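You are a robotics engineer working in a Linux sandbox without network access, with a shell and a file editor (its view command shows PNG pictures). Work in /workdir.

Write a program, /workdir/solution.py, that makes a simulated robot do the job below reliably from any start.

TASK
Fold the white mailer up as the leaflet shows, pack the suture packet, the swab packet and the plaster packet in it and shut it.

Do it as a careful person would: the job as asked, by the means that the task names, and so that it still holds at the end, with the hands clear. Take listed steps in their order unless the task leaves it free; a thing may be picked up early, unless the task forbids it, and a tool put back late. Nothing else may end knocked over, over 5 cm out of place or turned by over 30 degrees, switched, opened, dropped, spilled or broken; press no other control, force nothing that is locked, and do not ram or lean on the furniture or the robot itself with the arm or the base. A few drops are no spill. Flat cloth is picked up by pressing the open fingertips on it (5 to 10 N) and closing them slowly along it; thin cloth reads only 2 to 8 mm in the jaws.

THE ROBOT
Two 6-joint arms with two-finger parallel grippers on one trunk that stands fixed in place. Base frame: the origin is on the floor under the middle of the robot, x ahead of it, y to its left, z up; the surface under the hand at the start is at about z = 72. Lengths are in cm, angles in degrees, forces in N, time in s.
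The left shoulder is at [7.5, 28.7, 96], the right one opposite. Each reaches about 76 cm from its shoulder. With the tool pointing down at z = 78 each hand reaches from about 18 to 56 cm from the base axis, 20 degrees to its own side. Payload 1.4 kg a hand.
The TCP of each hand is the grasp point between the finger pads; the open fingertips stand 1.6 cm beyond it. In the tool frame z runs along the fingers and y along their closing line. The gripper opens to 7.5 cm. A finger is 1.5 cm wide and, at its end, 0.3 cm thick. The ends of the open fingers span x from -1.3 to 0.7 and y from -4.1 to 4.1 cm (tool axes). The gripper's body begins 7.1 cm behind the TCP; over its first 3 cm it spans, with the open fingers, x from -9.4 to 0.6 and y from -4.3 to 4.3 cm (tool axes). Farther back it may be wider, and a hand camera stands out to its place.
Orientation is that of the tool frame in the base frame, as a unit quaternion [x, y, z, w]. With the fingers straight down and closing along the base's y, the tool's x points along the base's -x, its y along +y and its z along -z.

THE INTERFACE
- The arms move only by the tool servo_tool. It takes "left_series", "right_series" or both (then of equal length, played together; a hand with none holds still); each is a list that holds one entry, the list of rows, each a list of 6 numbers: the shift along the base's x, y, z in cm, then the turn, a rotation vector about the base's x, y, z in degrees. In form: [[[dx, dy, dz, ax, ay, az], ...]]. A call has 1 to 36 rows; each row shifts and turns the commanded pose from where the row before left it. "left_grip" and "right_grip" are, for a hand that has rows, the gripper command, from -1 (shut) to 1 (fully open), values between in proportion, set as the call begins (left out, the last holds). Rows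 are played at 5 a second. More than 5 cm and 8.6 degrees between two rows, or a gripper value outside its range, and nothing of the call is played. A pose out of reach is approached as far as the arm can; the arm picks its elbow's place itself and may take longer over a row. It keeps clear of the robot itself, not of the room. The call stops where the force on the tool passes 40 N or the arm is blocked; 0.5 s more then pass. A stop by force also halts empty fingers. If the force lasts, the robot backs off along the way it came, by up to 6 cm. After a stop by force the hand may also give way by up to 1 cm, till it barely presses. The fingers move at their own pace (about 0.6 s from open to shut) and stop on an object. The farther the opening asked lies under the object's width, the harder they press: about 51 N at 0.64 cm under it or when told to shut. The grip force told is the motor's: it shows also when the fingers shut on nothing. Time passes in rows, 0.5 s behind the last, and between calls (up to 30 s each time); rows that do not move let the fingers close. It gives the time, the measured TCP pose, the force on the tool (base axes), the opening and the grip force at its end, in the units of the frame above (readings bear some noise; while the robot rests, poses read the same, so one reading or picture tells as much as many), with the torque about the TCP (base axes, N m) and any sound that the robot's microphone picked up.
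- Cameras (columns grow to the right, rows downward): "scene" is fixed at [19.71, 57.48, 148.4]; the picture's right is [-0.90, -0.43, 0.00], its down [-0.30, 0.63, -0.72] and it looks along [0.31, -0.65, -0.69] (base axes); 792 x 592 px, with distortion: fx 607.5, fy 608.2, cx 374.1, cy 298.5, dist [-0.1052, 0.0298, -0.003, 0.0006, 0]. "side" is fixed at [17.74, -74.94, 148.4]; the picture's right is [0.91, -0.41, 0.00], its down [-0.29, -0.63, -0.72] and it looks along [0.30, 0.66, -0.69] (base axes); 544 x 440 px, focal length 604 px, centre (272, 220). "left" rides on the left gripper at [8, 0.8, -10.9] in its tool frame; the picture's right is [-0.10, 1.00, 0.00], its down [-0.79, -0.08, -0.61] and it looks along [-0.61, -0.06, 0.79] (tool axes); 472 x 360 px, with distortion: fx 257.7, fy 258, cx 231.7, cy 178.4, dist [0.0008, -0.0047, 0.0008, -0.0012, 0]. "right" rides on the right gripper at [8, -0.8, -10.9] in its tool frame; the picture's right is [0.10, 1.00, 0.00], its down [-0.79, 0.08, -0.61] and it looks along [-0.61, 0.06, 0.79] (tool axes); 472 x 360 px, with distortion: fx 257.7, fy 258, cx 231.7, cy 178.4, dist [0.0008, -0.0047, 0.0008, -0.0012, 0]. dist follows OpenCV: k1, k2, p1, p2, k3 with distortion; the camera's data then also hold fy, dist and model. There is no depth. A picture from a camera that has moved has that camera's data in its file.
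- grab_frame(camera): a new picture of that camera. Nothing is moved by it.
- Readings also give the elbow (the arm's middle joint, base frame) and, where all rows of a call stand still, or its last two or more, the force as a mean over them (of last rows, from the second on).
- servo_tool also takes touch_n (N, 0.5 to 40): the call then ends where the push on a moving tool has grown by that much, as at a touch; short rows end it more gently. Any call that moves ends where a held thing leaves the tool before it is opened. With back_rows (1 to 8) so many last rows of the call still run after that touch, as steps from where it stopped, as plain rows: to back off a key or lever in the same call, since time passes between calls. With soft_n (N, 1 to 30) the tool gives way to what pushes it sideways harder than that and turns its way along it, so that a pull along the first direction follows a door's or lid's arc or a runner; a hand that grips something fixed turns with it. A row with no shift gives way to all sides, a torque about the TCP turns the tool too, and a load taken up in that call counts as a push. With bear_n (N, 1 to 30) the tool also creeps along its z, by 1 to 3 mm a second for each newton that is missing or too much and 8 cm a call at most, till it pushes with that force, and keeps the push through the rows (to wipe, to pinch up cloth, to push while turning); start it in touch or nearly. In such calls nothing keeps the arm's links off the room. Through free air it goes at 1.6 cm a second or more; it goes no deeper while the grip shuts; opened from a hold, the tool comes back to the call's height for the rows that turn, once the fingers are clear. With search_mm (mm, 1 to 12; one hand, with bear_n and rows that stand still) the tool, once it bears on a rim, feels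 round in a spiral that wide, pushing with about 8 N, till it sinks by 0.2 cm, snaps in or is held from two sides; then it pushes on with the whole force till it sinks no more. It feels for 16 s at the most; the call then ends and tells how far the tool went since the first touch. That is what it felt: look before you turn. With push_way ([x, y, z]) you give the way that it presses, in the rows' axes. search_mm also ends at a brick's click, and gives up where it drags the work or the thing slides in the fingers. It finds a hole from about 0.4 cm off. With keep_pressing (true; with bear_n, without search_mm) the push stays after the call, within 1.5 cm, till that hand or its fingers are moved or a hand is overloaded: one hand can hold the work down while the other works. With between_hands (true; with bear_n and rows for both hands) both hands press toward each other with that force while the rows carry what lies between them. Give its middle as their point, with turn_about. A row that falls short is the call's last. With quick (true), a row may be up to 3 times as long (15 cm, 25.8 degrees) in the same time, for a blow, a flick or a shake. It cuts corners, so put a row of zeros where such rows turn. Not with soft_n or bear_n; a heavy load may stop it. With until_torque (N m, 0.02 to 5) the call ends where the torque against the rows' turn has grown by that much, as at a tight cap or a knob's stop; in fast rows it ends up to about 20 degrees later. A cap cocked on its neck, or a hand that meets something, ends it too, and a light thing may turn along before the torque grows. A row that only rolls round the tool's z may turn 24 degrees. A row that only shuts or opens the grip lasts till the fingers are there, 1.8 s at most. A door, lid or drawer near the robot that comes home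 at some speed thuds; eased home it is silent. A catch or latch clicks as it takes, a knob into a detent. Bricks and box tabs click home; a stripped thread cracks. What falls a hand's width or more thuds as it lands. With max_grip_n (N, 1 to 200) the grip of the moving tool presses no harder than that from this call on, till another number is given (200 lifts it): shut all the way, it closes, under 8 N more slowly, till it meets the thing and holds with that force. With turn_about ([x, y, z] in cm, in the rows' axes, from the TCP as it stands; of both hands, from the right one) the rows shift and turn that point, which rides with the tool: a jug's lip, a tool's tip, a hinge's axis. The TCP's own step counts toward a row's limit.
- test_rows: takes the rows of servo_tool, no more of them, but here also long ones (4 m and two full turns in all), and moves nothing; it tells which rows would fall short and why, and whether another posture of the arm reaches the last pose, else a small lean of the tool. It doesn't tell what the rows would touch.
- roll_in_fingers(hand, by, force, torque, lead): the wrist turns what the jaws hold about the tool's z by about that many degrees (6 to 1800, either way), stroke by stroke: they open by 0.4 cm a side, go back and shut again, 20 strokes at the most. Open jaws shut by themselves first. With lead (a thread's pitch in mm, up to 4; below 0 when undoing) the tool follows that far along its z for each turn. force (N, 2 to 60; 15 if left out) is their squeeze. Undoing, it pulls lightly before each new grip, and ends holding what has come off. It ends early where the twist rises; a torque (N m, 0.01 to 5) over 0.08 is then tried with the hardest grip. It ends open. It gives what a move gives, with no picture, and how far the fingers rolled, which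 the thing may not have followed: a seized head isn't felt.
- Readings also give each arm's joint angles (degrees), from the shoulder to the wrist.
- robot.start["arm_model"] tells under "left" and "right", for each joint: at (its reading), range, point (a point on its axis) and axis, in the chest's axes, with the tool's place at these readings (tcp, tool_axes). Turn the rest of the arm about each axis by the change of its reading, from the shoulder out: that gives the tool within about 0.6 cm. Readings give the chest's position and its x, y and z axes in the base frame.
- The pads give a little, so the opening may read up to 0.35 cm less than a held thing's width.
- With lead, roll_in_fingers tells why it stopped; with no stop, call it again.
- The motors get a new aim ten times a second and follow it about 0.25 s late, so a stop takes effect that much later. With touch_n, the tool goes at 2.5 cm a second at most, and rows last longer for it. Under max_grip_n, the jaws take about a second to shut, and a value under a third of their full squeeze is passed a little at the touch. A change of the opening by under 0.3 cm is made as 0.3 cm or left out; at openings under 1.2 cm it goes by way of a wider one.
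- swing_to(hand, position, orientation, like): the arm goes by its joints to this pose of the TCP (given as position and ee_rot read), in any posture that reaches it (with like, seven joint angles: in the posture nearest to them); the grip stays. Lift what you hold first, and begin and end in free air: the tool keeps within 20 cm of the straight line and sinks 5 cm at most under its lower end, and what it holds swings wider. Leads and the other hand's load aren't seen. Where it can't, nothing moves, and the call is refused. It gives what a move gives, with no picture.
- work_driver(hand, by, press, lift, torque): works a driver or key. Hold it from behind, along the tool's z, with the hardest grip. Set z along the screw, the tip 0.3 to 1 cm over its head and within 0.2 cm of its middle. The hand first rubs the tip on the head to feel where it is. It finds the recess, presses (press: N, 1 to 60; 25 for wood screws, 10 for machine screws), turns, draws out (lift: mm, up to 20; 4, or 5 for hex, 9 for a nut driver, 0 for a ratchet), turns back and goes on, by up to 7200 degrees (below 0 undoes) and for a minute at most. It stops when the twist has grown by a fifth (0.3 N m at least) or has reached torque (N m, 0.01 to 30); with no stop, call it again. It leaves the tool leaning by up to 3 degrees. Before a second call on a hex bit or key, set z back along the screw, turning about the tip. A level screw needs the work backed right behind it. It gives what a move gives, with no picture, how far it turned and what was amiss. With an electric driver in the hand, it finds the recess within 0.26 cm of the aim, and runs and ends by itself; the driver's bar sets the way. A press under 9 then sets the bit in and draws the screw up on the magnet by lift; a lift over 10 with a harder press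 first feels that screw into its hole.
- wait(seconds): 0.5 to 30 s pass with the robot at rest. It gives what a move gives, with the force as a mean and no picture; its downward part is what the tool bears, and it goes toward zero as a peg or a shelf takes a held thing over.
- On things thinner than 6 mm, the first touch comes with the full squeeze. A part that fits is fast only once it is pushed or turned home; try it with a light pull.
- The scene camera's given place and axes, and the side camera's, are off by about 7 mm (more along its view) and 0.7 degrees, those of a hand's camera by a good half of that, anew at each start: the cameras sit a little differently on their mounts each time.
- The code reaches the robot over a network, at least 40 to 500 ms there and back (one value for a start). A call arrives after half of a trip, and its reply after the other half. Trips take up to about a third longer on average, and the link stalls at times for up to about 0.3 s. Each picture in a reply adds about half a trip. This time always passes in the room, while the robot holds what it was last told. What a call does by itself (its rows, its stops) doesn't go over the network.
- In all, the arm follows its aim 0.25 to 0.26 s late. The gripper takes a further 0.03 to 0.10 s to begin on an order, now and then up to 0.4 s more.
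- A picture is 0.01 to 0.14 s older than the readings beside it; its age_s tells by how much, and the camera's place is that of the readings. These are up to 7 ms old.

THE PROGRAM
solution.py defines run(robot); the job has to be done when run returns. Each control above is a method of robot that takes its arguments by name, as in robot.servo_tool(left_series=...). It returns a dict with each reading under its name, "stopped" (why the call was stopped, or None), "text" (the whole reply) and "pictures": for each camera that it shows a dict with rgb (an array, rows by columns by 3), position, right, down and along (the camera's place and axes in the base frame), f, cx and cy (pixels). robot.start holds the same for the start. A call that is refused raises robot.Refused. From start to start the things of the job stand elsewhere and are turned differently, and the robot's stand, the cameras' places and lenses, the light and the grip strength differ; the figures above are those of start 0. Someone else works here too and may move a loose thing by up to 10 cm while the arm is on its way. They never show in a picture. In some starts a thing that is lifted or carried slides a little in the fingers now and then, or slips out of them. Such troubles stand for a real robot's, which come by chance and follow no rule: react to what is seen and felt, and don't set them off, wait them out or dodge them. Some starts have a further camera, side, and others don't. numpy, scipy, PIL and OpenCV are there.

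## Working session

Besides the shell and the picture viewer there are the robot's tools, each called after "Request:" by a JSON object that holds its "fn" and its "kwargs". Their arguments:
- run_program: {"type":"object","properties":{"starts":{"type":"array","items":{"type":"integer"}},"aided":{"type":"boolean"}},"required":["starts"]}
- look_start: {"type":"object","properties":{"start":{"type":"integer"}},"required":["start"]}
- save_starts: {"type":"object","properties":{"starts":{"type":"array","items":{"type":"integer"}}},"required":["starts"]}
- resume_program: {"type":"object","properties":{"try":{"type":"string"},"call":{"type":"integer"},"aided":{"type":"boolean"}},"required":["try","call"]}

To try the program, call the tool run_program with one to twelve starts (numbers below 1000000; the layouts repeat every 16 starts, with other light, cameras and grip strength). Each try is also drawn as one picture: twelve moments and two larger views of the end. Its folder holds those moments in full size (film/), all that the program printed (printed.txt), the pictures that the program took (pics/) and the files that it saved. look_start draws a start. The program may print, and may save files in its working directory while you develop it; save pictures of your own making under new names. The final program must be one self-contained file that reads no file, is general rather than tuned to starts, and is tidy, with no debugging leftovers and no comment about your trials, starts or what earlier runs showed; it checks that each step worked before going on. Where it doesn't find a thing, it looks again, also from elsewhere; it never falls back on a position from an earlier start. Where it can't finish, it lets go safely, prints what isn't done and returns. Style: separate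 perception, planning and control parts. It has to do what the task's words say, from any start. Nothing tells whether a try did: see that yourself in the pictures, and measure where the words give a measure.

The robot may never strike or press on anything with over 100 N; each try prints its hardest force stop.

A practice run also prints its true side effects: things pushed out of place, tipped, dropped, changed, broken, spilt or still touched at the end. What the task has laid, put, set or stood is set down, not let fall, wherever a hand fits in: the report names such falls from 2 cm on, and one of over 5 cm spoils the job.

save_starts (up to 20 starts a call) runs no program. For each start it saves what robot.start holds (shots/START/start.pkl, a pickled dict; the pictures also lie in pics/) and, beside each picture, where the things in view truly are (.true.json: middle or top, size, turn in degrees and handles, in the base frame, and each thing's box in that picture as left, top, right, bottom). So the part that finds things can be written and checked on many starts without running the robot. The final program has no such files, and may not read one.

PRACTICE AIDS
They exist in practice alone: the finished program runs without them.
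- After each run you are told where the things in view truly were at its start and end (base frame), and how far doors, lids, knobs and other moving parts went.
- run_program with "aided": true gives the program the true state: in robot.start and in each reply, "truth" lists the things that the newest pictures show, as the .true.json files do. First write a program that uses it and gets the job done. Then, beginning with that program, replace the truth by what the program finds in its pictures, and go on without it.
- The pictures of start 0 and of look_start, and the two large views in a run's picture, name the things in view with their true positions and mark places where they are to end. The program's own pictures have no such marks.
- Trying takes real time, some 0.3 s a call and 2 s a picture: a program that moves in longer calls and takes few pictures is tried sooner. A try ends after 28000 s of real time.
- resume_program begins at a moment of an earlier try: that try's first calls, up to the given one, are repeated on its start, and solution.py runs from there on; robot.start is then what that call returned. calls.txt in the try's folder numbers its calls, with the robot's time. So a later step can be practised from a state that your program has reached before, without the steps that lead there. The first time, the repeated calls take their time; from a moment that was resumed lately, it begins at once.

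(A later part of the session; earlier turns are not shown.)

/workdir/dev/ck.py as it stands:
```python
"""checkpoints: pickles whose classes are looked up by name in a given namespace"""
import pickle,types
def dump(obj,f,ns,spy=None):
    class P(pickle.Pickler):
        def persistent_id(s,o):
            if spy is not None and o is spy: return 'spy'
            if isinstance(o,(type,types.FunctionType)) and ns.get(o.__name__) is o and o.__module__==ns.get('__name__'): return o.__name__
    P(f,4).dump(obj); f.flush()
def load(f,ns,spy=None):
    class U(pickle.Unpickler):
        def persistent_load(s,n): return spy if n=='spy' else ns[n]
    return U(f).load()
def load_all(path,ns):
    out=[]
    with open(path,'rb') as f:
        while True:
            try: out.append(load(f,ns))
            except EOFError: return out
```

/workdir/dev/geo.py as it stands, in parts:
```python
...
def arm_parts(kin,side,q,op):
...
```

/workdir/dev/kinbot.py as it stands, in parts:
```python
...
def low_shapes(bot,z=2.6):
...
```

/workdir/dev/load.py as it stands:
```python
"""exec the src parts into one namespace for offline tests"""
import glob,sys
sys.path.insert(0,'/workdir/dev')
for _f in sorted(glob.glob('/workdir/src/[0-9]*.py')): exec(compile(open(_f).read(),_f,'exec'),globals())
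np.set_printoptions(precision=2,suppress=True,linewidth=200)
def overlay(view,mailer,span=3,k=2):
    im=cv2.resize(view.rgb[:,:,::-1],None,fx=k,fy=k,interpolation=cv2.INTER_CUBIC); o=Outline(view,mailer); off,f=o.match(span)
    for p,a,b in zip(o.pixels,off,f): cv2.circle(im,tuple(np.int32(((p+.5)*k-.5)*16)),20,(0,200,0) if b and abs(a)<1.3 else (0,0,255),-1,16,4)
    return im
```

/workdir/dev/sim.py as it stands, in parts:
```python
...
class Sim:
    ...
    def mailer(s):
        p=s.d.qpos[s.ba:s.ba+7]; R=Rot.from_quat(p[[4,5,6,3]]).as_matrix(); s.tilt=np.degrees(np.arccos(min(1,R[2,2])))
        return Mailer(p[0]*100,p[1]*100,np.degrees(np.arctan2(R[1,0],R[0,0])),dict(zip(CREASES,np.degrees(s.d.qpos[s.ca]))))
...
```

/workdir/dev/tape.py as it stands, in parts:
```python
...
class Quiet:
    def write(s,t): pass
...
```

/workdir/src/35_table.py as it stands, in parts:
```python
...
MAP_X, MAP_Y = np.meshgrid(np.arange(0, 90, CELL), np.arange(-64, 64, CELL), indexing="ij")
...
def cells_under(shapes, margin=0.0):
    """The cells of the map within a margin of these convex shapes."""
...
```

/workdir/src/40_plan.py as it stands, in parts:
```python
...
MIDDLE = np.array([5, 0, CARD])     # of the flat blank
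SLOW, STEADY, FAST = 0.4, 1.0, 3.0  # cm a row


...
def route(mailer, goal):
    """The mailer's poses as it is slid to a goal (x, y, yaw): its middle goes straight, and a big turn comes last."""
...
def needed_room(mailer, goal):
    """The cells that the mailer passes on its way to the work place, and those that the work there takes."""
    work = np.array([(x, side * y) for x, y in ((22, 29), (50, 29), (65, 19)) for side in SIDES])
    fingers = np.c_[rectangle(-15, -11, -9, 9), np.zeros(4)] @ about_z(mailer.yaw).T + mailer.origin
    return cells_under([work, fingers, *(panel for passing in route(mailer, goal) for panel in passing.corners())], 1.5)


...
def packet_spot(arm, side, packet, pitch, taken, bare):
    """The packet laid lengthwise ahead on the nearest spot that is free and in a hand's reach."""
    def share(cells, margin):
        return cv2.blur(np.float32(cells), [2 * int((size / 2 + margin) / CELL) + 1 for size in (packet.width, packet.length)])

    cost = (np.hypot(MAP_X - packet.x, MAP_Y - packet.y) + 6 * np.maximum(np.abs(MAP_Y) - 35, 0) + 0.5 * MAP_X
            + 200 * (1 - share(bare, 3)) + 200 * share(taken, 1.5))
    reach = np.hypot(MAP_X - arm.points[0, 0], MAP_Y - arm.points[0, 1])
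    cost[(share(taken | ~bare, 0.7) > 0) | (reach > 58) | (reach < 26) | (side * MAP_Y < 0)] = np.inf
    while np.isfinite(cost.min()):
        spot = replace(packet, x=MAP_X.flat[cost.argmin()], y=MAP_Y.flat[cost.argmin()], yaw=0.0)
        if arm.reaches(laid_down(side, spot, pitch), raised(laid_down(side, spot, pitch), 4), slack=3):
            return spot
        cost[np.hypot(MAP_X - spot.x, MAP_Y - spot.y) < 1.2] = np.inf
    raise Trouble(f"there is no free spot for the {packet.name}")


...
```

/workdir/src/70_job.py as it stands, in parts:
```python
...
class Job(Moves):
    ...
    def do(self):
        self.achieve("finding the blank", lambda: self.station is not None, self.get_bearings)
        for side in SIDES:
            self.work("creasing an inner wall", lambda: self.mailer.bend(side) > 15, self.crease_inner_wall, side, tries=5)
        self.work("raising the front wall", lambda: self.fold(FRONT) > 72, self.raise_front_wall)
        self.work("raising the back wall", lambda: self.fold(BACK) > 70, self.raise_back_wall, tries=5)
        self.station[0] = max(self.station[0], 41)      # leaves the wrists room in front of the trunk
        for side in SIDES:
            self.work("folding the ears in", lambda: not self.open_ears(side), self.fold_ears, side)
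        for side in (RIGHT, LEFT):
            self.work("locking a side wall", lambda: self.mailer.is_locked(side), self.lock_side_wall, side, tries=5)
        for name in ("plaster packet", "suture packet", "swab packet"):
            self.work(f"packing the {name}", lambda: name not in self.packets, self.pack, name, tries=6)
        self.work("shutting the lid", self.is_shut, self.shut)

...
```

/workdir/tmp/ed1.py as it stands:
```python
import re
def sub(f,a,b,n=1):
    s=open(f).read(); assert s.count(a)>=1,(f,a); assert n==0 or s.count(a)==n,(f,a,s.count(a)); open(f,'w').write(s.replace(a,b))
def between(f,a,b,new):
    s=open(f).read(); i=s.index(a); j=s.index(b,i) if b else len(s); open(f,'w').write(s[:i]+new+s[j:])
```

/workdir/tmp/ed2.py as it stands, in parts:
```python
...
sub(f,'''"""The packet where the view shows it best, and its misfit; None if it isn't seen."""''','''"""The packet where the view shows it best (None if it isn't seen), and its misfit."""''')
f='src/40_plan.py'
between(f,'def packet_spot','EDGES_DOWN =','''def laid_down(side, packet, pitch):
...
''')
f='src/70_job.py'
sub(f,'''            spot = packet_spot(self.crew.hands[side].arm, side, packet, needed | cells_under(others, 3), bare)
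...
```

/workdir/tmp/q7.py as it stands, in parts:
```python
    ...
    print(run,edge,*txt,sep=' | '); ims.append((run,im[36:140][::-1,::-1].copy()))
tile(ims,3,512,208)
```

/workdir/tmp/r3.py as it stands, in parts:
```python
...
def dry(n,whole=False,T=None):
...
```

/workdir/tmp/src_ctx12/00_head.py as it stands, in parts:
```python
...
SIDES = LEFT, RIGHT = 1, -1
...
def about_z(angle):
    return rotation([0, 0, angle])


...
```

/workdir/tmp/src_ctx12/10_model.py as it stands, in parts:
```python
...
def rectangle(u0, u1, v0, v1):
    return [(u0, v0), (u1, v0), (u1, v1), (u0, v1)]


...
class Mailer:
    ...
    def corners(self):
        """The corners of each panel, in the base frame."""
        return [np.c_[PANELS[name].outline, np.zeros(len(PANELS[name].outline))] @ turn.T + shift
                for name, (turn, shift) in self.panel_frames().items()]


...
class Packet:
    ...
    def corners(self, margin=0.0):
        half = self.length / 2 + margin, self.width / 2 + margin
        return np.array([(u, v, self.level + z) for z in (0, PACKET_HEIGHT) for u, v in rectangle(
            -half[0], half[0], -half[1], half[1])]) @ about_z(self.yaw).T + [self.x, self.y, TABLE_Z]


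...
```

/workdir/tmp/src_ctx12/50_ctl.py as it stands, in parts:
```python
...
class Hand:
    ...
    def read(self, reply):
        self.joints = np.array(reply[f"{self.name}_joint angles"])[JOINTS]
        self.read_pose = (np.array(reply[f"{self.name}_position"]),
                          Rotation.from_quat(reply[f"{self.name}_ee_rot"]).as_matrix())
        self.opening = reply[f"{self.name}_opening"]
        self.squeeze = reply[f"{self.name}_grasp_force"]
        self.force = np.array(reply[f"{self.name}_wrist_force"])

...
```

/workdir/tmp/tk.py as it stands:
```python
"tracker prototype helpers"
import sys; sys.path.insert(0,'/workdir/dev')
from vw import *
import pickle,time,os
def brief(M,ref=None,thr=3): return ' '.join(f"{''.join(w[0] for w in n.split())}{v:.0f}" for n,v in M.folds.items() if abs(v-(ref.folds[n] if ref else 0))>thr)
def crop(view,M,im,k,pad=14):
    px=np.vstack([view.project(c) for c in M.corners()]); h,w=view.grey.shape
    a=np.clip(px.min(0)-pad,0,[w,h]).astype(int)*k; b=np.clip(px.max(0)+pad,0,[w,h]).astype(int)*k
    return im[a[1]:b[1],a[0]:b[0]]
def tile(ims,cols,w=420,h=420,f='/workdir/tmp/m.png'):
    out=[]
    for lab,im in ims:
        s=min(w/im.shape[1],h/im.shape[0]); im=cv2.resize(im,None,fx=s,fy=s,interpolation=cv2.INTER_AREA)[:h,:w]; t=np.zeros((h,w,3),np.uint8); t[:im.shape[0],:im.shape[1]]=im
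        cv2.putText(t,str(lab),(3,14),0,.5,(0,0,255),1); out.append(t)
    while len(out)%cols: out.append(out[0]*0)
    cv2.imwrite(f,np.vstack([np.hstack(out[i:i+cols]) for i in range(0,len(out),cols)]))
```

```bash
cd /workdir; cat src/30_see.py
```

```text
# ======================================================================================
# Perception: cameras, and the mailer's edges in their pictures
# ======================================================================================

class View:
    """A picture and its camera. A hand's view also keeps the arm's readings."""

    def __init__(self, picture):
        self.rgb = np.asarray(picture["rgb"])
        self.lens = np.array([[picture["f"], 0, picture["cx"]],
                              [0, picture.get("fy", picture["f"]), picture["cy"]], [0, 0, 1]])
        self.distortion = np.array(picture.get("dist", np.zeros(5)), float)
        self.position = self.read_position = np.array(picture["position"], float)
        self.axes = self.read_axes = unit([picture["right"], picture["down"], picture["along"]])
        self.read_pose = self.joints = self.moving = None
        self.grey = cv2.GaussianBlur(self.rgb.astype(np.float32).mean(2), (0, 0), 0.6)
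        dark = cv2.GaussianBlur(self.grey, (0, 0), 2.5) < 0.3 * np.percentile(self.grey, 97)
        self.blocked = cv2.dilate(np.uint8(dark), np.ones((7, 7)))      # where the robot is in the way
        self.hidden = np.zeros_like(self.blocked)                       # ... for certain

    def hide(self, shapes):
        """Marks the pixels behind these convex shapes."""
        for pixels in self.project(shapes):
            cv2.fillConvexPoly(self.hidden, cv2.convexHull(np.int32(pixels)), 1)
        self.hidden = cv2.dilate(self.hidden, np.ones((13, 13)))
        self.blocked |= self.hidden

    def project(self, points):
        local = (points - self.position) @ self.axes.T
        x, y = np.moveaxis(local[..., :2] / np.maximum(local[..., 2:], 0.5), -1, 0)
        k1, k2, p1, p2, _ = self.distortion
        r2 = np.minimum(x * x + y * y, 2)
        scale = 1 + k1 * r2 + k2 * r2 * r2
        bent = np.stack([x * scale + 2 * p1 * x * y + p2 * (r2 + 2 * x * x),
                         y * scale + 2 * p2 * x * y + p1 * (r2 + 2 * y * y)], -1)
        return bent * np.diag(self.lens)[:2] + self.lens[:2, 2]

    def rays(self, pixels):
        flat = cv2.undistortPoints(np.array(pixels, float).reshape(-1, 1, 2), self.lens, self.distortion)[:, 0]
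        return np.c_[flat, np.ones(len(flat))] @ self.axes

    def onto_level(self, pixels, z):
        rays = self.rays(pixels)
        return self.position + rays * (z - self.position[2]) / rays[:, 2:]

    def shows(self, pixels, margin=3):
        return ((pixels >= margin) & (pixels < np.array(self.grey.shape[::-1]) - 1 - margin)).all(-1)

    def move(self, change):
        self.position, self.axes = self.position + change[:3], self.axes @ rotation(change[3:]).T


def sampled(image, pixels, order=1):
    return map_coordinates(image, [pixels[..., 1], pixels[..., 0]], order=order, mode="nearest")


EDGE_SPACING = 0.45


def edge_samples():
    """Points along all outlines of the flat blank: their panel, place and outward direction."""
    names, points, outward = [], [], []
    for name, panel in PANELS.items():
        for a, b in zip(panel.outline, np.roll(panel.outline, -1, 0)):
            length = np.linalg.norm(b - a)
            for share in (steps(0.3, length - 0.3, EDGE_SPACING) / length if length > 0.9 else []):
                u, v = a + share * (b - a)
                on_notch, on_tab = u < -11.6 and abs(v) < 1.3, abs(v) > 22.4 and 1.7 < abs(u) < 4
                if not on_notch and not on_tab:
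                    names.append(name)
                    points.append((u, v, CARD / 2))
                    outward.append(((b - a)[1] / length, (a - b)[0] / length, 0))
    return np.array([list(PANELS).index(name) for name in names]), np.array(points), np.array(outward)


EDGE_PANEL, EDGE_POINT, EDGE_OUTWARD = edge_samples()


def carried_by(crease, name):
    return name == crease or name != "floor" and carried_by(crease, PANELS[name].parent)


CARRIED = np.array([[carried_by(crease, name) for crease in CREASES] for name in PANELS])


def inner_sides(outline):
    """Rows (a, b, c) such that a u + b v + c > 0 within a convex outline."""
    inward = unit(np.roll(outline, -1, 0) - outline) @ [[0, 1], [-1, 0]]
    return np.resize(np.c_[inward, 0.02 - (outline * inward).sum(1)], (10, 3))


INNER_SIDES = np.float32([inner_sides(panel.outline) for panel in PANELS.values()])


def panel_hits(frames, eye, targets):
    """For each panel and each ray from the eye through a target: at what share of the way they meet (inf: never)."""
    turns, shifts = (np.float32(items) for items in zip(*frames.values()))
    start = np.einsum("pi,pij->pj", np.float32(eye) - shifts, turns)[..., None]
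    rays = turns.transpose(0, 2, 1) @ np.float32(targets - eye).T
    share = (np.float32(CARD) * (start[:, 2] > CARD / 2) - start[:, 2]) / (rays[:, 2] + 1e-9)
    spots = start + share[:, None] * rays
    spots[:, 2] = 1
    return np.where((share > 0) & ((INNER_SIDES @ spots).min(1) > 0), share, np.inf)


class Outline:
    """The edges of the mailer that a view should show."""

    def __init__(self, view, mailer, every=1):
        frames = mailer.panel_frames()
        turns, shifts = (np.array(items) for items in zip(*frames.values()))
        points, outward = ((turns[EDGE_PANEL] @ vectors[..., None])[..., 0] for vectors in (EDGE_POINT, EDGE_OUTWARD))
        points, normal = points + shifts[EDGE_PANEL], turns[EDGE_PANEL, :, 2]
        sight = view.position - points
        facing = (unit(sight) * normal).sum(1, keepdims=True)
        normal = normal * np.sign(facing)
        points = points + normal * CARD / 2 * np.minimum(np.abs(facing) / 0.15, 1)
        pixels = view.project(points)
        keep = every * np.flatnonzero((view.shows(pixels) & (sight @ view.axes[2] < -2))[::every])
        keep = keep[sampled(view.blocked, pixels[keep], 0) == 0]
        hits = panel_hits(frames, view.position, points[keep] - 0.1 * outward[keep])
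        hits[EDGE_PANEL[keep], np.arange(len(keep))] = np.inf
        keep = keep[hits.min(0) > 1]
        points, pixels, outward, normal, facing = (values[keep] for values in (points, pixels, outward, normal, facing))
        along = view.project(points + 0.05 * np.cross(normal, outward)) - pixels
        length = np.linalg.norm(along, axis=1) / 0.05 * EDGE_SPACING
        clear, alone = length > 0.7, np.ones(len(keep), bool)
        for beyond in (0.25, 0.6):
            hits = panel_hits(frames, view.position, points + beyond * outward)
            nothing = np.isinf(hits.min(0))
            same_shade = np.abs((turns[hits.argmin(0), :, 2] * normal).sum(1)) > cosd(30)
            clear &= nothing | ~same_shade | (hits.min(0) > 1.04)
            alone &= nothing
        across = along @ [[0, 1], [-1, 0]]
        across *= ((view.project(points + 0.05 * outward) - pixels) * across).sum(1, keepdims=True)
        self.view, self.panel, self.length = view, EDGE_PANEL[keep][clear], every * length[clear]
        self.points, self.pixels, self.across = points[clear], pixels[clear], unit(across[clear] + 1e-12)
        self.lit = (alone & (normal[:, 2] > 0.8) & (np.abs(facing[:, 0]) > 0.15))[clear]    # brighter than what is behind

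    def weights(self):
        """The length of edge (px) that each point stands for; edges that fall on each other share it."""
        pixels, across, length = np.float32(self.pixels), np.float32(self.across), np.float32(self.length)
        off, along = ((pixels @ way.T - (pixels * way).sum(1)) for way in (across, across[:, ::-1] * np.float32([1, -1])))
        overlap = np.maximum(1 - np.abs(along) / np.maximum(length[:, None], length), 0) * np.minimum(length[:, None] / length, 1)
        return np.minimum(length, 10) / np.maximum((overlap * np.clip(2 - np.abs(off) / 2, 0, 1) * (across @ across.T) ** 2).sum(0), 1)

    def contrast(self, offsets):
        """How much each point's surroundings look like its edge, at these offsets across it."""
        spots = self.pixels[:, None] + offsets[None, :, None] * self.across[:, None]
        inner, outer = (sampled(self.view.grey, spots + way * self.across[:, None]) for way in (-0.75, 0.75))
        drop = np.where(self.lit[:, None], (inner - outer) * (inner > 100), 30 * np.tanh(np.abs(inner - outer) / 30))
        return drop * (sampled(self.view.blocked, spots, 0) == 0)

    def match(self, span):
        """The offset of the likeliest edge within the span (px) from each point, and whether there is one."""
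        offsets = np.arange(-span - 0.25, span + 0.26, 0.25)
        contrast = self.contrast(offsets)
        peaks = (contrast[:, 1:-1] >= np.maximum(contrast[:, :-2], contrast[:, 2:])) * contrast[:, 1:-1]
        best = (peaks * np.exp(-0.5 * (offsets[1:-1] / span) ** 2)).argmax(1)
        return offsets[best + 1], peaks[np.arange(len(best)), best] > np.where(self.lit, 12, 6)

    def gradients(self, mailer):
        """How the points move across their edges (px) with the mailer's place, its folds and the camera."""
        by_point = np.stack([((self.view.project(self.points + 0.01 * axis) - self.pixels) * self.across).sum(1)
                             for axis in np.eye(3)], 1) / 0.01

        def by_turn(pivot):
            return np.radians(np.cross(self.points - pivot, by_point))

        frames, by_folds = mailer.panel_frames(), []
        for name in CREASES:
            (turn, shift), panel = frames[name], PANELS[name]
            by_folds.append(by_turn(turn @ [*panel.crease, CARD / 2] + shift) @ turn @ [*panel.axis, 0])
        return (np.c_[by_point[:, :2], by_turn(mailer.origin)[:, 2], np.transpose(by_folds) * CARRIED[self.panel]],
                -np.c_[by_point, by_turn(self.view.position)])


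@dataclass
class Fit:
    mailer: Mailer
    support: np.ndarray     # for each panel, how many points of its edges were found
    expected: np.ndarray    # ... and how many should have been in sight
    covariance: np.ndarray  # of the place, the folds and each view's camera

    @property
    def share(self):
        return self.support.sum() / max(self.expected.sum(), 1)


def fit_edges(views, mailer, spans, place=(0, 0), folds=0, camera=(0, 0)):
    """Moves the mailer and the views' cameras, within these spreads, till the edges match the pictures."""
    spread = np.r_[place[0], place[0], place[1], np.broadcast_to(folds, len(CREASES)),
                   np.tile(np.repeat(camera, 3), len(views))] + 1e-4
    own, change = 3 + len(CREASES), np.zeros(len(spread))
    for span in spans:
        rows, misses, support, expected = [], [], np.zeros(len(PANELS)), np.zeros(len(PANELS))
        for index, view in enumerate(views):
            outline = Outline(view, mailer)
            offsets, found = outline.match(span)
            row = np.zeros((len(offsets), len(spread)))
            row[:, :own], row[:, own + 6 * index:own + 6 * index + 6] = outline.gradients(mailer)
            rows.append(row[found])
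            misses.append(offsets[found])
            np.add.at(support, outline.panel, found & (np.abs(offsets) < 1.3))
            np.add.at(expected, outline.panel, 1)
        rows, misses, step = np.vstack(rows), np.concatenate(misses), np.zeros(len(spread))
        for scale in np.array([1, 0.5, 0.3, 0.2, 0.2]) * span:
            weights = 1 / (1 + ((misses - rows @ step) / scale) ** 2) / max(1, scale) ** 2
            covariance = np.linalg.inv(rows.T * weights @ rows + np.diag(spread ** -2))
            step = covariance @ (rows.T @ (weights * misses) - change / spread ** 2)
        change += step
        mailer = Mailer(mailer.x + step[0], mailer.y + step[1], mailer.yaw + step[2],
                        {name: mailer.folds[name] + more for name, more in zip(CREASES, step[3:])})
        for view, move in zip(views, step[own:].reshape(-1, 6)):
            view.move(move)
    return Fit(mailer, support, expected, covariance)


def aim_roughly(view, mailer, reach=8):
    """Turns a view's camera, by up to `reach` about each axis, to where the mailer's outline fits best."""
    outline = Outline(view, mailer)
    pixels, across = outline.pixels[outline.lit], outline.across[outline.lit]
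    smooth = cv2.GaussianBlur(view.grey, (0, 0), 3)
    slope = np.dstack(np.gradient(smooth)[::-1]) * (cv2.dilate(view.blocked, np.ones((9, 9))) == 0)[..., None]
    slope /= np.linalg.norm(slope, axis=2, keepdims=True) + 1.5
    rays = (outline.points[outline.lit] - view.position) @ view.axes.T
    turns = np.array(np.meshgrid(steps(-reach, reach, 0.8), steps(-reach, reach, 0.8), steps(-reach, reach, 2)))
    turns = turns.reshape(3, -1).T
    turned = np.einsum("ni,kij->knj", rays, Rotation.from_rotvec(turns, degrees=True).as_matrix())
    spots = np.rint(turned[..., :2] / turned[..., 2:] * view.lens[0, 0] + view.lens[:2, 2]).astype(int)
    inside = view.shows(spots)
    spots[~inside] = 0
    score = (-(slope[spots[..., 1], spots[..., 0]] * across).sum(2) * inside).sum(1)
    view.move(np.r_[0, 0, 0, turns[score.argmax()] @ view.axes])


def calibrate_arm(arm, views, blank):
    """Fits an arm's errors to its camera's views of the flat blank; tells how many views agree."""
    for rough in (True, False):
        sightings = []
        for view in views:
            view.position, view.axes = arm.true_camera(view)
            if rough:
                aim_roughly(view, blank)
            fit = fit_edges([view], blank, (16, 12, 8, 5, 3, 3) if rough else (8, 5, 3, 3), camera=(1.5, 4))
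            if fit.share > 0.6 and fit.support.sum() > 50:
                sightings.append((view, view.position, view.axes, fit.covariance[-6:, -6:]))
        misfits = arm.calibrate(sightings)
    return np.count_nonzero(misfits < 3)


def calibrate_arms(arms, views, blank):
    """Calibrates both arms, whose feet also tell where the blank lies. Gives the blank, or None if views disagree."""
    for arm, own in zip(arms, views):
        arm.errors = np.zeros_like(arm.errors)
        calibrate_arm(arm, own, blank)
    shift = np.mean([arm.errors[12:14] for arm in arms], 0)
    blank = blank.moved_to(*blank.pose - [*shift, 0])
    for arm in arms:
        arm.errors[12:14] -= shift
    return blank if min(calibrate_arm(arm, own, blank) for arm, own in zip(arms, views)) >= 5 else None
```

```bash
cd /workdir/tmp; python3 - <<'E'
s=open('q7.py').read()
s=s.replace("            try:\n","            if gr is None: txt.append(f'{name[:3]} far {p.x:.0f} {p.y:.0f} {p.yaw:.0f}'); gr=(None,13)\n            try:\n")
s=s.replace("tile(ims,3,512,208)","tile(ims,3,512,208)")
open('q7.py','w').write(s)
E
time python3 q7.py 050_start{16,17,18,20,21,22,24,25,27,28,29,30}
```

```text
050_start16 | 32.0 | sut p13 -> 51.0 34.5 regrasp True | swa p13 -> 49.0 59.0 regrasp True
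050_start17 | 25.5 | sut p25 -> 60.5 31.5 regrasp True | swa far 58 3 59 | swa p13 -> 44.0 35.0 regrasp True
050_start18 | 27.0 | pla p13 -> 35.5 -34.5 regrasp True
050_start20 | 20.0 | sut p13 -> 52.0 34.5 regrasp True | swa p13 -> 37.5 35.0 regrasp True
050_start21 | 22.5 | pla p13 -> 46.0 -34.5 regrasp True
050_start22 | 32.0 | sut p13 -> 51.5 34.5 regrasp True | swa p13 -> 48.0 53.5 regrasp True
050_start24 | 21.0 | sut p13 -> 39.0 34.5 regrasp True | swa p13 -> 51.0 35.0 regrasp True
050_start25 | 31.0 | swa p25 -> 64.0 29.0 regrasp True | pla p13 -> 40.0 -34.5 regrasp True
050_start27 | 36.0 | sut p13 -> 56.5 33.5 regrasp True | there is no free spot for the swab packet
050_start28 | 30.5 | sut p13 -> 41.5 34.5 regrasp True | swa p13 -> 53.0 35.0 regrasp True
050_start29 | 26.5 | sut p13 -> 44.0 34.5 regrasp True | swa p0 -> 32.5 35.0 regrasp True
050_start30 | 21.0 | sut p13 -> 53.0 34.5 regrasp True | swa p13 -> 41.0 35.0 regrasp True
real	1m29.756s
user	1m24.805s
sys	0m2.349s
```

View /workdir/tmp/m.png

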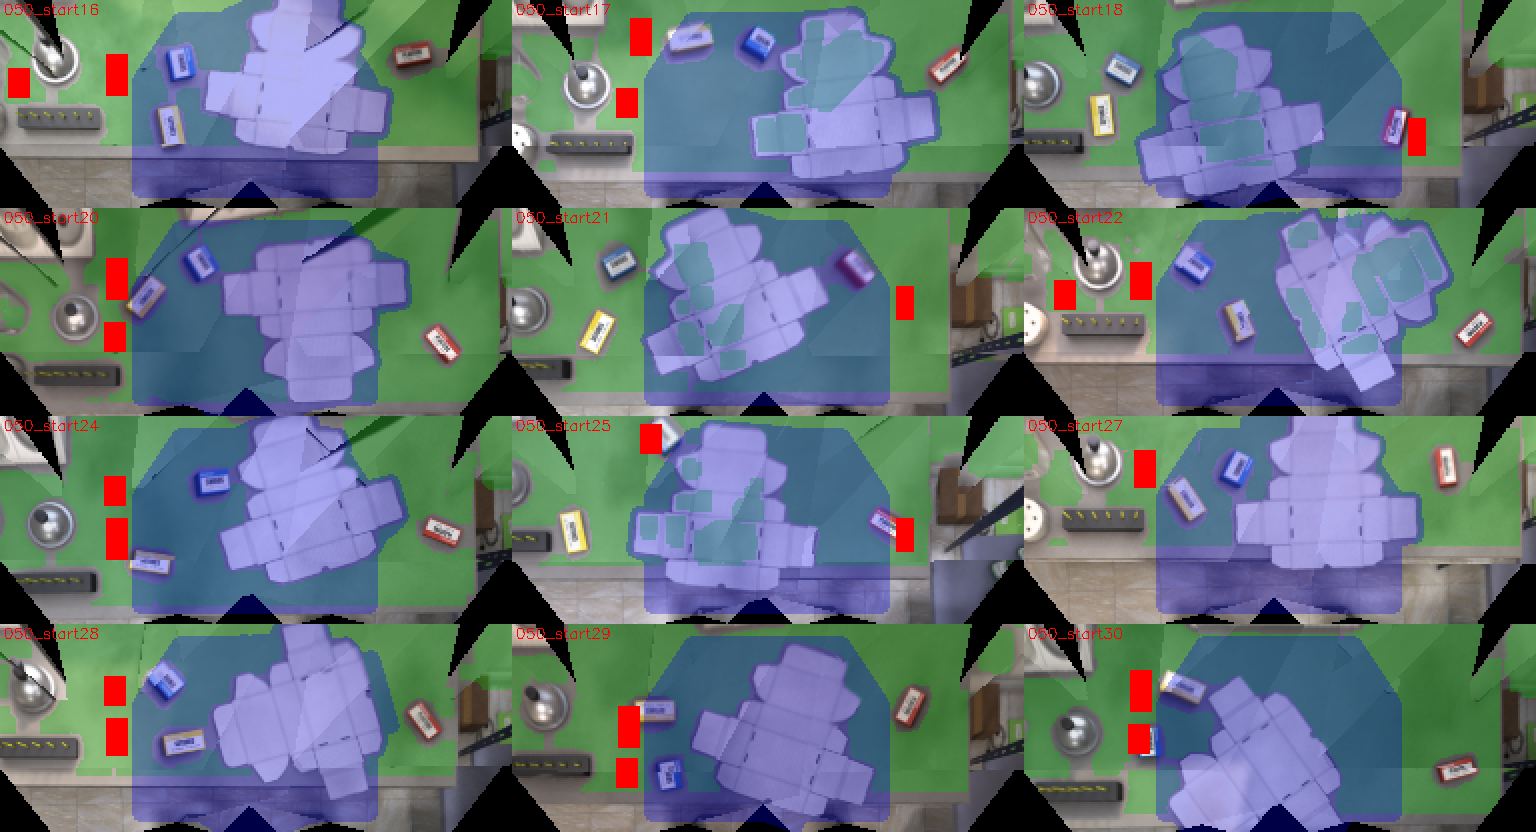

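```bash
cd /workdir; cat tmp/r3.py; cat dev/geo.py | head -60; cat dev/vw.py; head -c 1500 runs/050_start16/calls.txt; ls runs/050_start16 | head -20
```

```text
"kinematic dry run of the whole flow on the layouts; perception replaced by the truth"
import sys; sys.path.insert(0,'/workdir/dev')
from kinbot import *
from top import *
import load
ideal()
def dry(n,whole=False,T=None):
    T=T or truth(n); m=T['white mailer']; M=Mailer(*m['centre'][:2],wrapped(m['yaw']+90)); bot=KinBot(n); job=Job(bot); crew=job.crew
    W={p.name:replace(p,x=T[p.name]['centre'][0],y=T[p.name]['centre'][1],yaw=wrapped(T[p.name]['yaw'],180)) for p in PACKETS}; W0=dict(W); log=[]
    st=start(n); fixed=[View(st['pictures'][c]) for c in crew.fixed_cameras]
    for v in fixed: aim_roughly(v,M,3.2); fit_edges([v],M,(8,5,3,3),camera=(1,1))
    crew.look=lambda c:None
    def bearings():
        bot.label='cal'; crew.swing(*map(parked,SIDES))
        for side in SIDES: job.look_from(*calibration_looks(M,side),parked(side))
        job.mailer=M; job.look_over_table(); job.bare=bare_table(fixed,M); edge=[30.5,26.5,26.5,26,21,21,30.5,23,21,30.5,25,35.7,30,26,20.5,28.5][n%16]; job.bare&=MAP_X>edge+1; job.station=np.array([np.clip(edge+6.4,36,43),0,0])
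    def over():
        for side in SIDES: job.look_from(*table_looks(side))
        job.packets={k:W[k] for k in job.packets}
    def survey(*s): job.mailer=refolded(job.mailer.with_folds(job.stirred),{}); job.stirred={}
    job.get_bearings=bearings; job.look_over_table=over; job.survey=survey; job.check_hold=lambda *a:0
    load.find_packet=lambda v,p:(W[p.name],.1); load.shows_inside=lambda *a:True
    def wrap(name,after=None):
        f=getattr(job,name)
        def g(*a):
            bot.label=name; r=f(*a)
            if after: after(r,*a)
            return r
        setattr(job,name,g)
    def raked(r,side,p): W[p.name]=r; log.append('rake '+p.name[:3])
    def aside(r,name,_): W[name]=job.packets[name]; log.append(f'{name[:3]}->{W[name].x:.0f},{W[name].y:.0f}')
    wrap('rake',raked); wrap('move_aside',aside); wrap('drag',lambda r,s,sh:log.append(f'drag{s}')); wrap('pack'); wrap('slide',lambda r,w,a:log.append(f'slide{w[0].side}>{a.yaw:.0f}')); wrap('pinch_fold',lambda r,p,now:log.append(f'pin{p.side},{p.crease[1]},{p.camera},{p.pitch[1]}') if p.crease[0]<0 and now<5 else 0)
    wrap('reach_for',lambda r,name:log.append(f'p{r[1]}'))
    for k in 'crease_inner_wall raise_front_wall raise_back_wall fold_ears lock_side_wall fold_wing fold_tuck_flap lower_lid press_lid_home'.split(): wrap(k)
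    ch=job.crew.grip
    def grip(side,op,*a,**k): bot.hold[SIDE_NAME[side]]=.3; return ch(side,op,*a,**k)
    crew.grip=grip; bot.hold=dict(left=.3,right=.3)
    try:
        if whole: job.do()
        else:
            bearings(); job.stand_by(*SIDES); job.achieve('lay',job.is_in_place,job.put_in_place,tries=12); job.station[0]=max(41,job.station[0]); job.mailer=Mailer(job.station[0],0,0,{k:0 if k in(LID,TUCK) or 'wing' in k else 90 for k in CREASES})
            for k in list(job.packets): job.pack(k)
    except (Trouble,GiveUp) as e: log.append(f'FAIL {e}')
    # clearance of the standing box while fetching packets
    B={k:v for k,v in zip(PANELS,job.mailer.corners()) if k in('lid','left lid wing','right lid wing','tuck flap')}; near=(9,)
    if not whole:
      for _,l,q,g in bot.trace[::2]:
        if l in('pack','reach_for') and _>n_drag(bot):
            for h in q: near=min(near,geo.nearest({k:v for k,v in geo.arm_parts(geo.KIN[h],h,q[h],g[h]).items() if k!='upper'},B,3)[:3],key=lambda x:x[0])
    print(n,f't{bot.t:.0f} x{job.station[0]:.0f}',*log,{k:float(v) for k,v in bot.guard.items() if v<2},'box',np.round(near[0],1),near[1:],flush=True)
    im=from_above(fixed[0],fixed[0].rgb)[0][...,::-1].copy(); im[job.bare]=im[job.bare]*[.7,1,.7]; nd=needed_room(M,np.array([36,0,0])); im[nd]=im[nd]*[.8,.8,1]
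    im[cells_under([p.corners() for p in W.values()])]=255,0,0
    return cv2.resize(im[:19:-1,::-1],None,fx=1.5,fy=1.5)
def n_drag(bot): return max([t[0] for t in bot.trace if t[1]=='slide']+[0])+3
if __name__=='__main__':
    ims=[dry(int(n),'w' in sys.argv) for n in sys.argv[1:] if n!='w']
    while len(ims)%4: ims.append(ims[0]*0)
    cv2.imwrite(f'/workdir/tmp/m{int(sys.argv[1])//8}.png',np.vstack([np.hstack(ims[i:i+4]) for i in range(0,len(ims),4)]))
from kin import *
import cv2
from scipy.spatial import ConvexHull
def boxv(x,y,z): return np.array([[a,b,c] for a in x for b in y for c in z],float)
def cyl(a,b,r,n=12):
    a=np.array(a,float);b=np.array(b,float);d=unit(b-a);u=unit(np.cross(d,[.3,.5,.8]));v=np.cross(d,u)
    ring=np.array([r*(u*np.cos(t)+v*np.sin(t)) for t in np.arange(n)*2*np.pi/n]); return np.vstack([a+ring,b+ring])
def finger(sg,op):
    lev=[(1.6,-.85,.25,.24),(0,-2.2,.3,.6),(-2.7,-4.5,.45,1.5),(-5.2,-9.2,.6,2.35),(-7.1,-9.4,.6,2.35)]
    out=[]
    for a,b in zip(lev[:-1],lev[1:]):
        out.append(np.vstack([boxv(l[1:3],[sg*op/2,sg*(op/2+l[3])],[l[0]]) for l in (a,b)]))
    return out
def hand_parts(side,op):
    cy=.8 if side=='left' else -.8
    P={}
    for sg,n in((1,'fa'),(-1,'fb')):
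        for i,v in enumerate(finger(sg,op)): P[f'{n}{i}']=v
    P['plate']=boxv([-9.4,.6],[-4.3,4.3],[-7.1,-8.6])
    P['motor']=cyl([-4.4,0,-8.6],[-4.4,0,-19.2],2.9)
    P['crank']=boxv([-9.2,-7],[-1.8,1.8],[-8.6,-12.3])
    P['bar']=boxv([-2,8.5],[cy-.6,cy+.6],[-11.5,-12.7])
    a=np.array([-.61,0,.79]);d=np.array([-.79,0,-.61])
    P['cam']=np.array([[8,cy,-10.9]+a*i+d*j+np.array([0,k,0]) for i in(0,-2.4) for j in(-1.3,1.3) for k in(-1.3,1.3)])
    return P
def arm_parts(kin,side,q,op):
    p,R,P,A=kin.chain(q); out={k:v@R.T+p for k,v in hand_parts(side,op).items()}
    y=A[3]; zt=np.cross(A[4],y); zt*=np.sign(zt@R[:,2]); x=np.cross(y,zt); x*=np.sign(x@(P[4]-P[3]))
    j5=P[3]+7.4*zt
    out['j5']=cyl(j5+x*3.2,j5+x*9.2,2.9)
    out['l4']=np.array([P[3]+x*i+y*j+zt*k for i,k in((0,-2),(7.5,1),(7.5,5),(0,2.5)) for j in(-3,3)])
    out['j4']=cyl(P[3]-3.3*y,P[3]+3.3*y,3.0)
    f=unit(P[3]-P[2]); n=np.cross(f,y); n*=np.sign(n[2]+1e-6) 
    ff=unit(24.5*f-6*n); nn=unit(6*f+24.5*n)
    out['fore']=cyl(P[2]+6*nn,P[3],3.0); out['elbow']=np.vstack([cyl(P[2]-4.5*y,P[2]+4.5*y,3.5),cyl(P[2]+6*nn+2*ff-4.5*y,P[2]+6*nn+2*ff+4.5*y,3)])
    out['upper']=cyl(P[1],P[2],3.0)
    return out
BEAM=boxv([-7,16],[-43,43],[79.5,87])
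def draw(pic,parts,im=None,wire=False,M=None,c=None):
    "parts: list of (verts,colour)"
    im=pic['rgb'][:,:,::-1].copy() if im is None else im
    c0=np.array(pic['position']) if c is None else c
    if wire:
        for v,col in parts:
            if ((v-c0)@np.array(pic['along'])).min()<1: continue
            cv2.polylines(im,[cv2.convexHull(np.int32(project(pic,v,M,c)*16))],True,col,1,16,4)
        return im
    H,W=im.shape[:2]; Z=np.zeros((H,W),np.float32); pic=dict(pic,dist=np.zeros(5))
    for v,col in parts:
        d=(v-c0)@np.array(pic['along'])
        if d.min()<1: continue
        px=project(pic,v); h=ConvexHull(v,qhull_options='QJ')
        for t,eq in zip(h.simplices,h.equations):
            if eq[:3]@c0+eq[3]<0: continue
            a=px[t]; x0,y0=np.maximum(np.floor(a.min(0)).astype(int),0); x1,y1=np.minimum(np.ceil(a.max(0)).astype(int)+1,[W,H])
            A=np.c_[a,np.ones(3)]
            if x1<=x0 or y1<=y0 or abs(np.linalg.det(A))<.5: continue
            m=np.zeros((y1-y0,x1-x0),np.uint8); cv2.fillConvexPoly(m,np.int32((a-[x0,y0])*16),1,8,4)
            k=np.linalg.solve(A,1/d[t]); z=np.clip(k[0]*np.arange(x0,x1)[None]+k[1]*np.arange(y0,y1)[:,None]+k[2],(1/d[t]).min(),(1/d[t]).max())
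            m=(m>0)&(z>Z[y0:y1,x0:x1]); Z[y0:y1,x0:x1][m]=z[m]
"""logged views: vs=views('045_start3') -> list of (call, camera, View, true mailer, job mailer, packets)"""
from load import *
import load,ck
def revive(w):
    rgb=cv2.imdecode(w.rgb,1); v=View(dict(rgb=rgb,f=1,cx=0,cy=0,position=w.position,right=w.axes[0],down=w.axes[1],along=w.axes[2]))
    for k,x in w.__dict__.items():
        if x is not None and k not in('rgb','hidden'): setattr(v,k,x)
    if getattr(w,'hidden',None) is not None and w.hidden.ndim==1: v.hidden=np.unpackbits(w.hidden)[:v.grey.size].reshape(v.grey.shape); v.blocked|=v.hidden
    return v
def views(run):
    return [(n,c,revive(w),*r) for n,c,w,*r in ck.load_all(f'/workdir/runs/{run}/views.pkl',load.__dict__)]
1 3.3 s servo_tool
2 3.4 s grab_frame
3 5.2 s grab_frame
4 10.0 s servo_tool
5 10.0 s grab_frame
6 12.9 s servo_tool
7 13.0 s grab_frame
8 18.9 s servo_tool
9 19.0 s grab_frame
10 22.3 s servo_tool
11 22.4 s grab_frame
12 24.7 s servo_tool
13 24.8 s grab_frame
14 30.7 s servo_tool
15 30.8 s grab_frame
16 33.3 s servo_tool
17 33.3 s grab_frame
18 37.6 s servo_tool
19 37.7 s grab_frame
20 40.2 s servo_tool
21 40.3 s grab_frame
22 42.7 s servo_tool
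23 42.8 s grab_frame
24 49.2 s servo_tool
25 49.3 s grab_frame
26 52.2 s servo_tool
27 52.2 s grab_frame
28 55.5 s servo_tool
29 55.6 s grab_frame
30 61.9 s servo_tool
31 62.0 s grab_frame
32 65.1 s servo_tool
33 65.2 s grab_frame
34 68.6 s servo_tool
35 68.7 s grab_frame
36 82.0 s grab_frame
37 82.3 s grab_frame
38 84.8 s servo_tool
39 84.8 s grab_frame
40 87.3 s servo_tool
41 87.4 s grab_frame
42 89.7 s servo_tool
43 89.8 s grab_frame
44 92.5 s servo_tool
45 92.5 s grab_frame
46 95.0 s servo_tool
47 95.1 s grab_frame
48 97.3 s servo_tool
49 97.4 s grab_frame
50 97.6 s grab_frame
51 97.8 s grab_frame
52 104.3 s servo_tool
53 104.4 s grab_frame
54 104.5 s grab_frame
55 109.5 s servo_tool
56 109.6 s grab_frame
57 111.3 s servo_tool
58 112.7 s servo_tool
59 116.1 s servo_tool
60 117.9 s servo_tool
61 120.8 s servo_tool
62 122.4 s servo_tool
63 123.8 s servo_tool
64 126.2 s servo_tool
65 129.0 s servo_tool
66 132.3 s servo_tool
67 132.4 s grab_frame
68 133.9 s servo_tool
69 135.3 s servo_tool
70 138.4 s servo_tool
71 140.3 s servo_tool
7calls.txt
ck_0.pkl
ck_107.pkl
ck_130.pkl
ck_151.pkl
ck_162.pkl
ck_189.pkl
ck_219.pkl
ck_239.pkl
ck_261.pkl
ck_302.pkl
ck_335.pkl
ck_355.pkl
ck_373.pkl
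ck_391.pkl
ck_408.pkl
ck_426.pkl
ck_468.pkl
ck_54.pkl
ck_65.pkl
```

```bash
cd /workdir/tmp; cat ../dev/kinbot.py; cat > z1.py <<'E'
"lowest height of the hands over each cell, in the mailer's frame"
import r3
from r3 import *
import pickle
keep={}
_K=r3.KinBot
def K(n): keep['b']=_K(n); return keep['b']
r3.KinBot=K
_J=r3.Job
def J(b): keep['j']=_J(b); return keep['j']
r3.Job=J
r3.dry(int(sys.argv[1]),True); bot=keep['b']; job=keep['j']
from scipy.spatial import ConvexHull
H={}
for t,l,q,g in bot.trace:
    if l in('cal','pack','reach_for','move_aside','slide','rake','drag'): continue
    for h in q:
        for k,v in geo.arm_parts(geo.KIN[h],h,q[h],g[h]).items():
            if v[:,2].min()<72+3.0:
                pts=np.vstack([v[i]+s*(v-v[i]) for i in range(len(v)) for s in (0,.25,.5)])
                pts=pts[pts[:,2]<72+2.8]
                if len(pts): H.setdefault(l,[]).append(pts)
for l,p in H.items():
    p=np.vstack(p); out=[]
    for x in range(24,72,4):
        m=(p[:,0]>=x)&(p[:,0]<x+4)
        if m.any(): out.append(f'{x}:{p[m,1].max():.0f}/{p[m,1].min():.0f}')
    print(l,*out)
print(job.mailer.pose)
E
time python3 z1.py 11
```

```text
"""Kinematic stand-in: no physics, checks reach and guard distances, records the hands' hulls."""
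import pickle
from load import *
import load,geo
class KinBot:
    class Refused(Exception): pass
    def __init__(s,n=10,check=True):
        s.st=pickle.load(open(f'/workdir/shots/{n}/start.pkl','rb')); s.arm={h:Arm(s.st,g) for h,g in(('left',1),('right',-1))}
        s.q={h:np.array(s.st[h+'_joint angles'])[JOINTS] for h in s.arm}; s.cmd={h:a.pose(s.q[h]) for h,a in s.arm.items()}; s.g=dict(left=7.5,right=7.5); s.hold=dict(left=0,right=0)
        s.t=0; s.n=0; s.check=check; s.trace=[]; s.guard={}; s.label=''; s.start=dict(s.st,**s.reply())
    def reply(s,**more):
        r=dict(stopped=None,t=s.t,**more)
        for h,a in s.arm.items():
            p,R=a.pose(s.q[h]); r.update({h+'_position':p,h+'_ee_rot':Rotation.from_matrix(R).as_quat(),h+'_joint angles':np.insert(s.q[h],2,0),h+'_opening':max(s.g[h],s.hold[h]),h+'_wrist_force':np.zeros(3),h+'_grasp_force':10})
        return r
    def servo_tool(s,max_grip_n=None,**a):
        s.n+=1; H=[h for h in s.arm if h+'_series' in a]; n=len(a[H[0]+'_series'][0]); more={}; s.t+=n/5+.8
        for h in H:
            if h+'_grip' in a: s.g[h]=(a[h+'_grip']+1)*3.75
        for i in range(n):
            for h in H:
                r=np.array(a[h+'_series'][0][i]); s.cmd[h]=s.cmd[h][0]+r[:3],rotation(r[3:])@s.cmd[h][1]
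                q=s.arm[h].solve(*s.cmd[h],s.q[h],np.zeros(3),s.arm[h].limits+[[-2],[2]])
                if q is None: more['out of reach']=1
                else: s.q[h]=q
            s.trace.append((s.n,s.label,dict(s.q),{h:max(s.g[h],s.hold[h]) for h in s.g}))
            if s.check and (i%3==0 or i==n-1):
                A={h:geo.arm_parts(geo.KIN[h],h,s.q[h],s.g[h]) for h in s.q}
                for w in [geo.nearest(A['left'],A['right'],3)]+[geo.nearest({h[0]+k:v for k,v in A[h].items() if k!='upper'},{'beam':geo.BEAM},3) for h in H]:
                    if w[1]: k=(s.label,w[1],w[2]); s.guard[k]=min(s.guard.get(k,9),round(w[0],1))
        return s.reply(**more)
    def wait(s,seconds): s.t+=seconds; return s.reply()
def ideal():
    for k in('SAG','FLEX','BACKLASH'): getattr(load,k)[:]=0
    load.FRICTION_LAG[:]=1e-6; load.STIFFNESS[:]=1e9
def low_shapes(bot,z=2.6):
    "xy hulls of the parts of the hands under z"
    out=[]
    for n,label,q,g in bot.trace:
        for h in q:
            p,R=bot.arm[h].pose(q[h])
            if p[2]>72+14: continue
            for k,v in geo.arm_parts(geo.KIN[h],h,q[h],g[h]).items():
                d=v[:,2]-72-z
                if d.min()<0:
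                    a,b=v[d<0],v[d>=0]; pts=[a]
                    if len(b): t=((72+z-a[:,2])[:,None]/(b[None,:,2]-a[:,None,2]))[...,None]; pts.append((a[:,None]+t*(b[None]-a[:,None])).reshape(-1,3))
                    out.append((label,np.vstack(pts)))
    return out
moving the swab packet aside: there is no free spot for the swab packet
moving the swab packet aside: there is no free spot for the swab packet
moving the swab packet aside: there is no free spot for the swab packet
moving the swab packet aside: there is no free spot for the swab packet
11 t186 x42 p13 sut->54,34 p13 p13 p13 p13 FAIL moving the swab packet aside {} box 9 ()
[ 44.1 -11.8   2. ]
real	0m12.830s
user	0m11.973s
sys	0m0.284s
```

```bash
cd /workdir/tmp; cat > z1.py <<'E'
"lowest height of the hands over each cell, in the mailer's frame"
import r3
from r3 import *
keep={}
_K=r3.KinBot
def K(n): keep['b']=_K(n,False); return keep['b']
r3.KinBot=K
_J=r3.Job
def J(b): keep['j']=_J(b); return keep['j']
r3.Job=J
r3.dry(int(sys.argv[1]),True); bot=keep['b']; job=keep['j']
H={}
for l,p in low_shapes(bot,2.6): H.setdefault(l,[]).append(p)
for l,p in H.items():
    p=np.vstack(p); out=[]
    for x in range(20,72,4):
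        m=(p[:,0]>=x)&(p[:,0]<x+4)
        if m.any(): out.append(f'{x}:{p[m,1].max():.0f}/{p[m,1].min():.0f}')
    print(l,*out)
print(job.mailer.pose)
E
time python3 z1.py 3
```

```text
3 t1005 x41 p13 swa->60,32 pin1,5.5,90,20 slide1>0 slide1>0 p13 p13 p13 {} box 9 ()
reach_for 32:41/37 36:42/-44 40:1/-44 44:0/-40 52:32/29 56:37/27 60:36/25
pinch_fold 20:12/9 24:12/9 28:12/-20 32:24/-24 36:24/-24 40:14/-20 44:11/8 48:11/8 56:18/6 60:17/7
raise_back_wall 28:-17/-20 32:-17/-20 36:-17/-20 40:-17/-20
fold_ears 28:15/-15 32:15/-15 36:20/-20 40:11/-11 44:20/-20 48:19/-20
lock_side_wall 32:29/-29 36:29/-29 40:27/-27
[41.  0.  0.]
real	0m55.523s
user	0m53.152s
sys	0m0.260s
```

```bash
cd /workdir; cat > tmp/e_j.py <<'E'
from ed1 import *
f='src/40_plan.py'
sub(f,'''    work = np.array([(x, side * y) for x, y in ((22, 29), (50, 29), (65, 19)) for side in SIDES])
    fingers = np.c_[rectangle(-15, -11, -9, 9), np.zeros(4)] @ about_z(mailer.yaw).T + mailer.origin
    return cells_under([work, fingers, *(panel for passing in route(mailer, goal) for panel in passing.corners())], 1.5)
''','''    x = max(goal[0], LEAST_X)
    work = [np.array([(x + u, side * v) for u, v in half for side in SIDES])
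            for half in (((-19, 29), (3, 29), (8, 21)), ((0, 21), (16, 21), (26, 19)))]
    fingers = np.c_[rectangle(-15, -11, -9, 9), np.zeros(4)] @ about_z(mailer.yaw).T + mailer.origin
    return cells_under([*work, fingers, *(panel for passing in route(mailer, goal) for panel in passing.corners())], 1.5)
''')
sub(f,'''SLOW, STEADY, FAST = 0.4, 1.0, 3.0  # cm a row
''','''LEAST_X = 41                        # of the box, once the wrists need room in front of the trunk
SLOW, STEADY, FAST = 0.4, 1.0, 3.0  # cm a row
''')
sub(f,"| (reach > 58) | (reach < 26) | (side * MAP_Y < 0)] = np.inf","| (reach > 58) | (reach < 26) | (np.abs(side * MAP_Y - 21) > 21)] = np.inf")
sub('src/70_job.py',"max(self.station[0], 41)      # leaves the wrists room in front of the trunk","max(self.station[0], LEAST_X)")
E
PYTHONPATH=tmp python3 tmp/e_j.py; cd tmp; time python3 q7.py 050_start{16,17,18,20,21,22,24,25,27,28,29,30}
```

```text
050_start16 | 32.0 | sut p13 -> 50.5 34.0 regrasp True | swa p13 -> 60.5 28.0 regrasp True
050_start17 | 25.5 | sut p25 -> 56.0 26.5 regrasp True | swa far 58 3 59 | swa p13 -> 58.0 35.0 regrasp True
050_start18 | 27.0 | pla p13 -> 35.5 -34.5 regrasp True
050_start20 | 20.0 | sut p13 -> 52.0 32.5 regrasp True | swa p13 -> 37.5 35.0 regrasp True
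050_start21 | 22.5 | pla p13 -> 55.5 -26.5 regrasp True
050_start22 | 32.0 | sut p13 -> 51.5 33.0 regrasp True | there is no free spot for the swab packet
050_start24 | 21.0 | sut p13 -> 39.0 34.5 regrasp True | swa p13 -> 55.0 27.0 regrasp True
050_start25 | 31.0 | swa p25 -> 61.5 29.0 regrasp True | pla p13 -> 40.0 -34.5 regrasp True
050_start27 | 36.0 | sut p13 -> 55.0 30.0 regrasp True | there is no free spot for the swab packet
050_start28 | 30.5 | sut p13 -> 41.5 34.5 regrasp True | swa p13 -> 54.5 28.0 regrasp True
050_start29 | 26.5 | sut p13 -> 44.0 34.5 regrasp True | swa p0 -> 32.5 35.0 regrasp True
050_start30 | 21.0 | sut p13 -> 54.5 28.5 regrasp True | swa p13 -> 42.0 35.0 regrasp True
real	1m38.616s
user	1m31.957s
sys	0m2.370s
```

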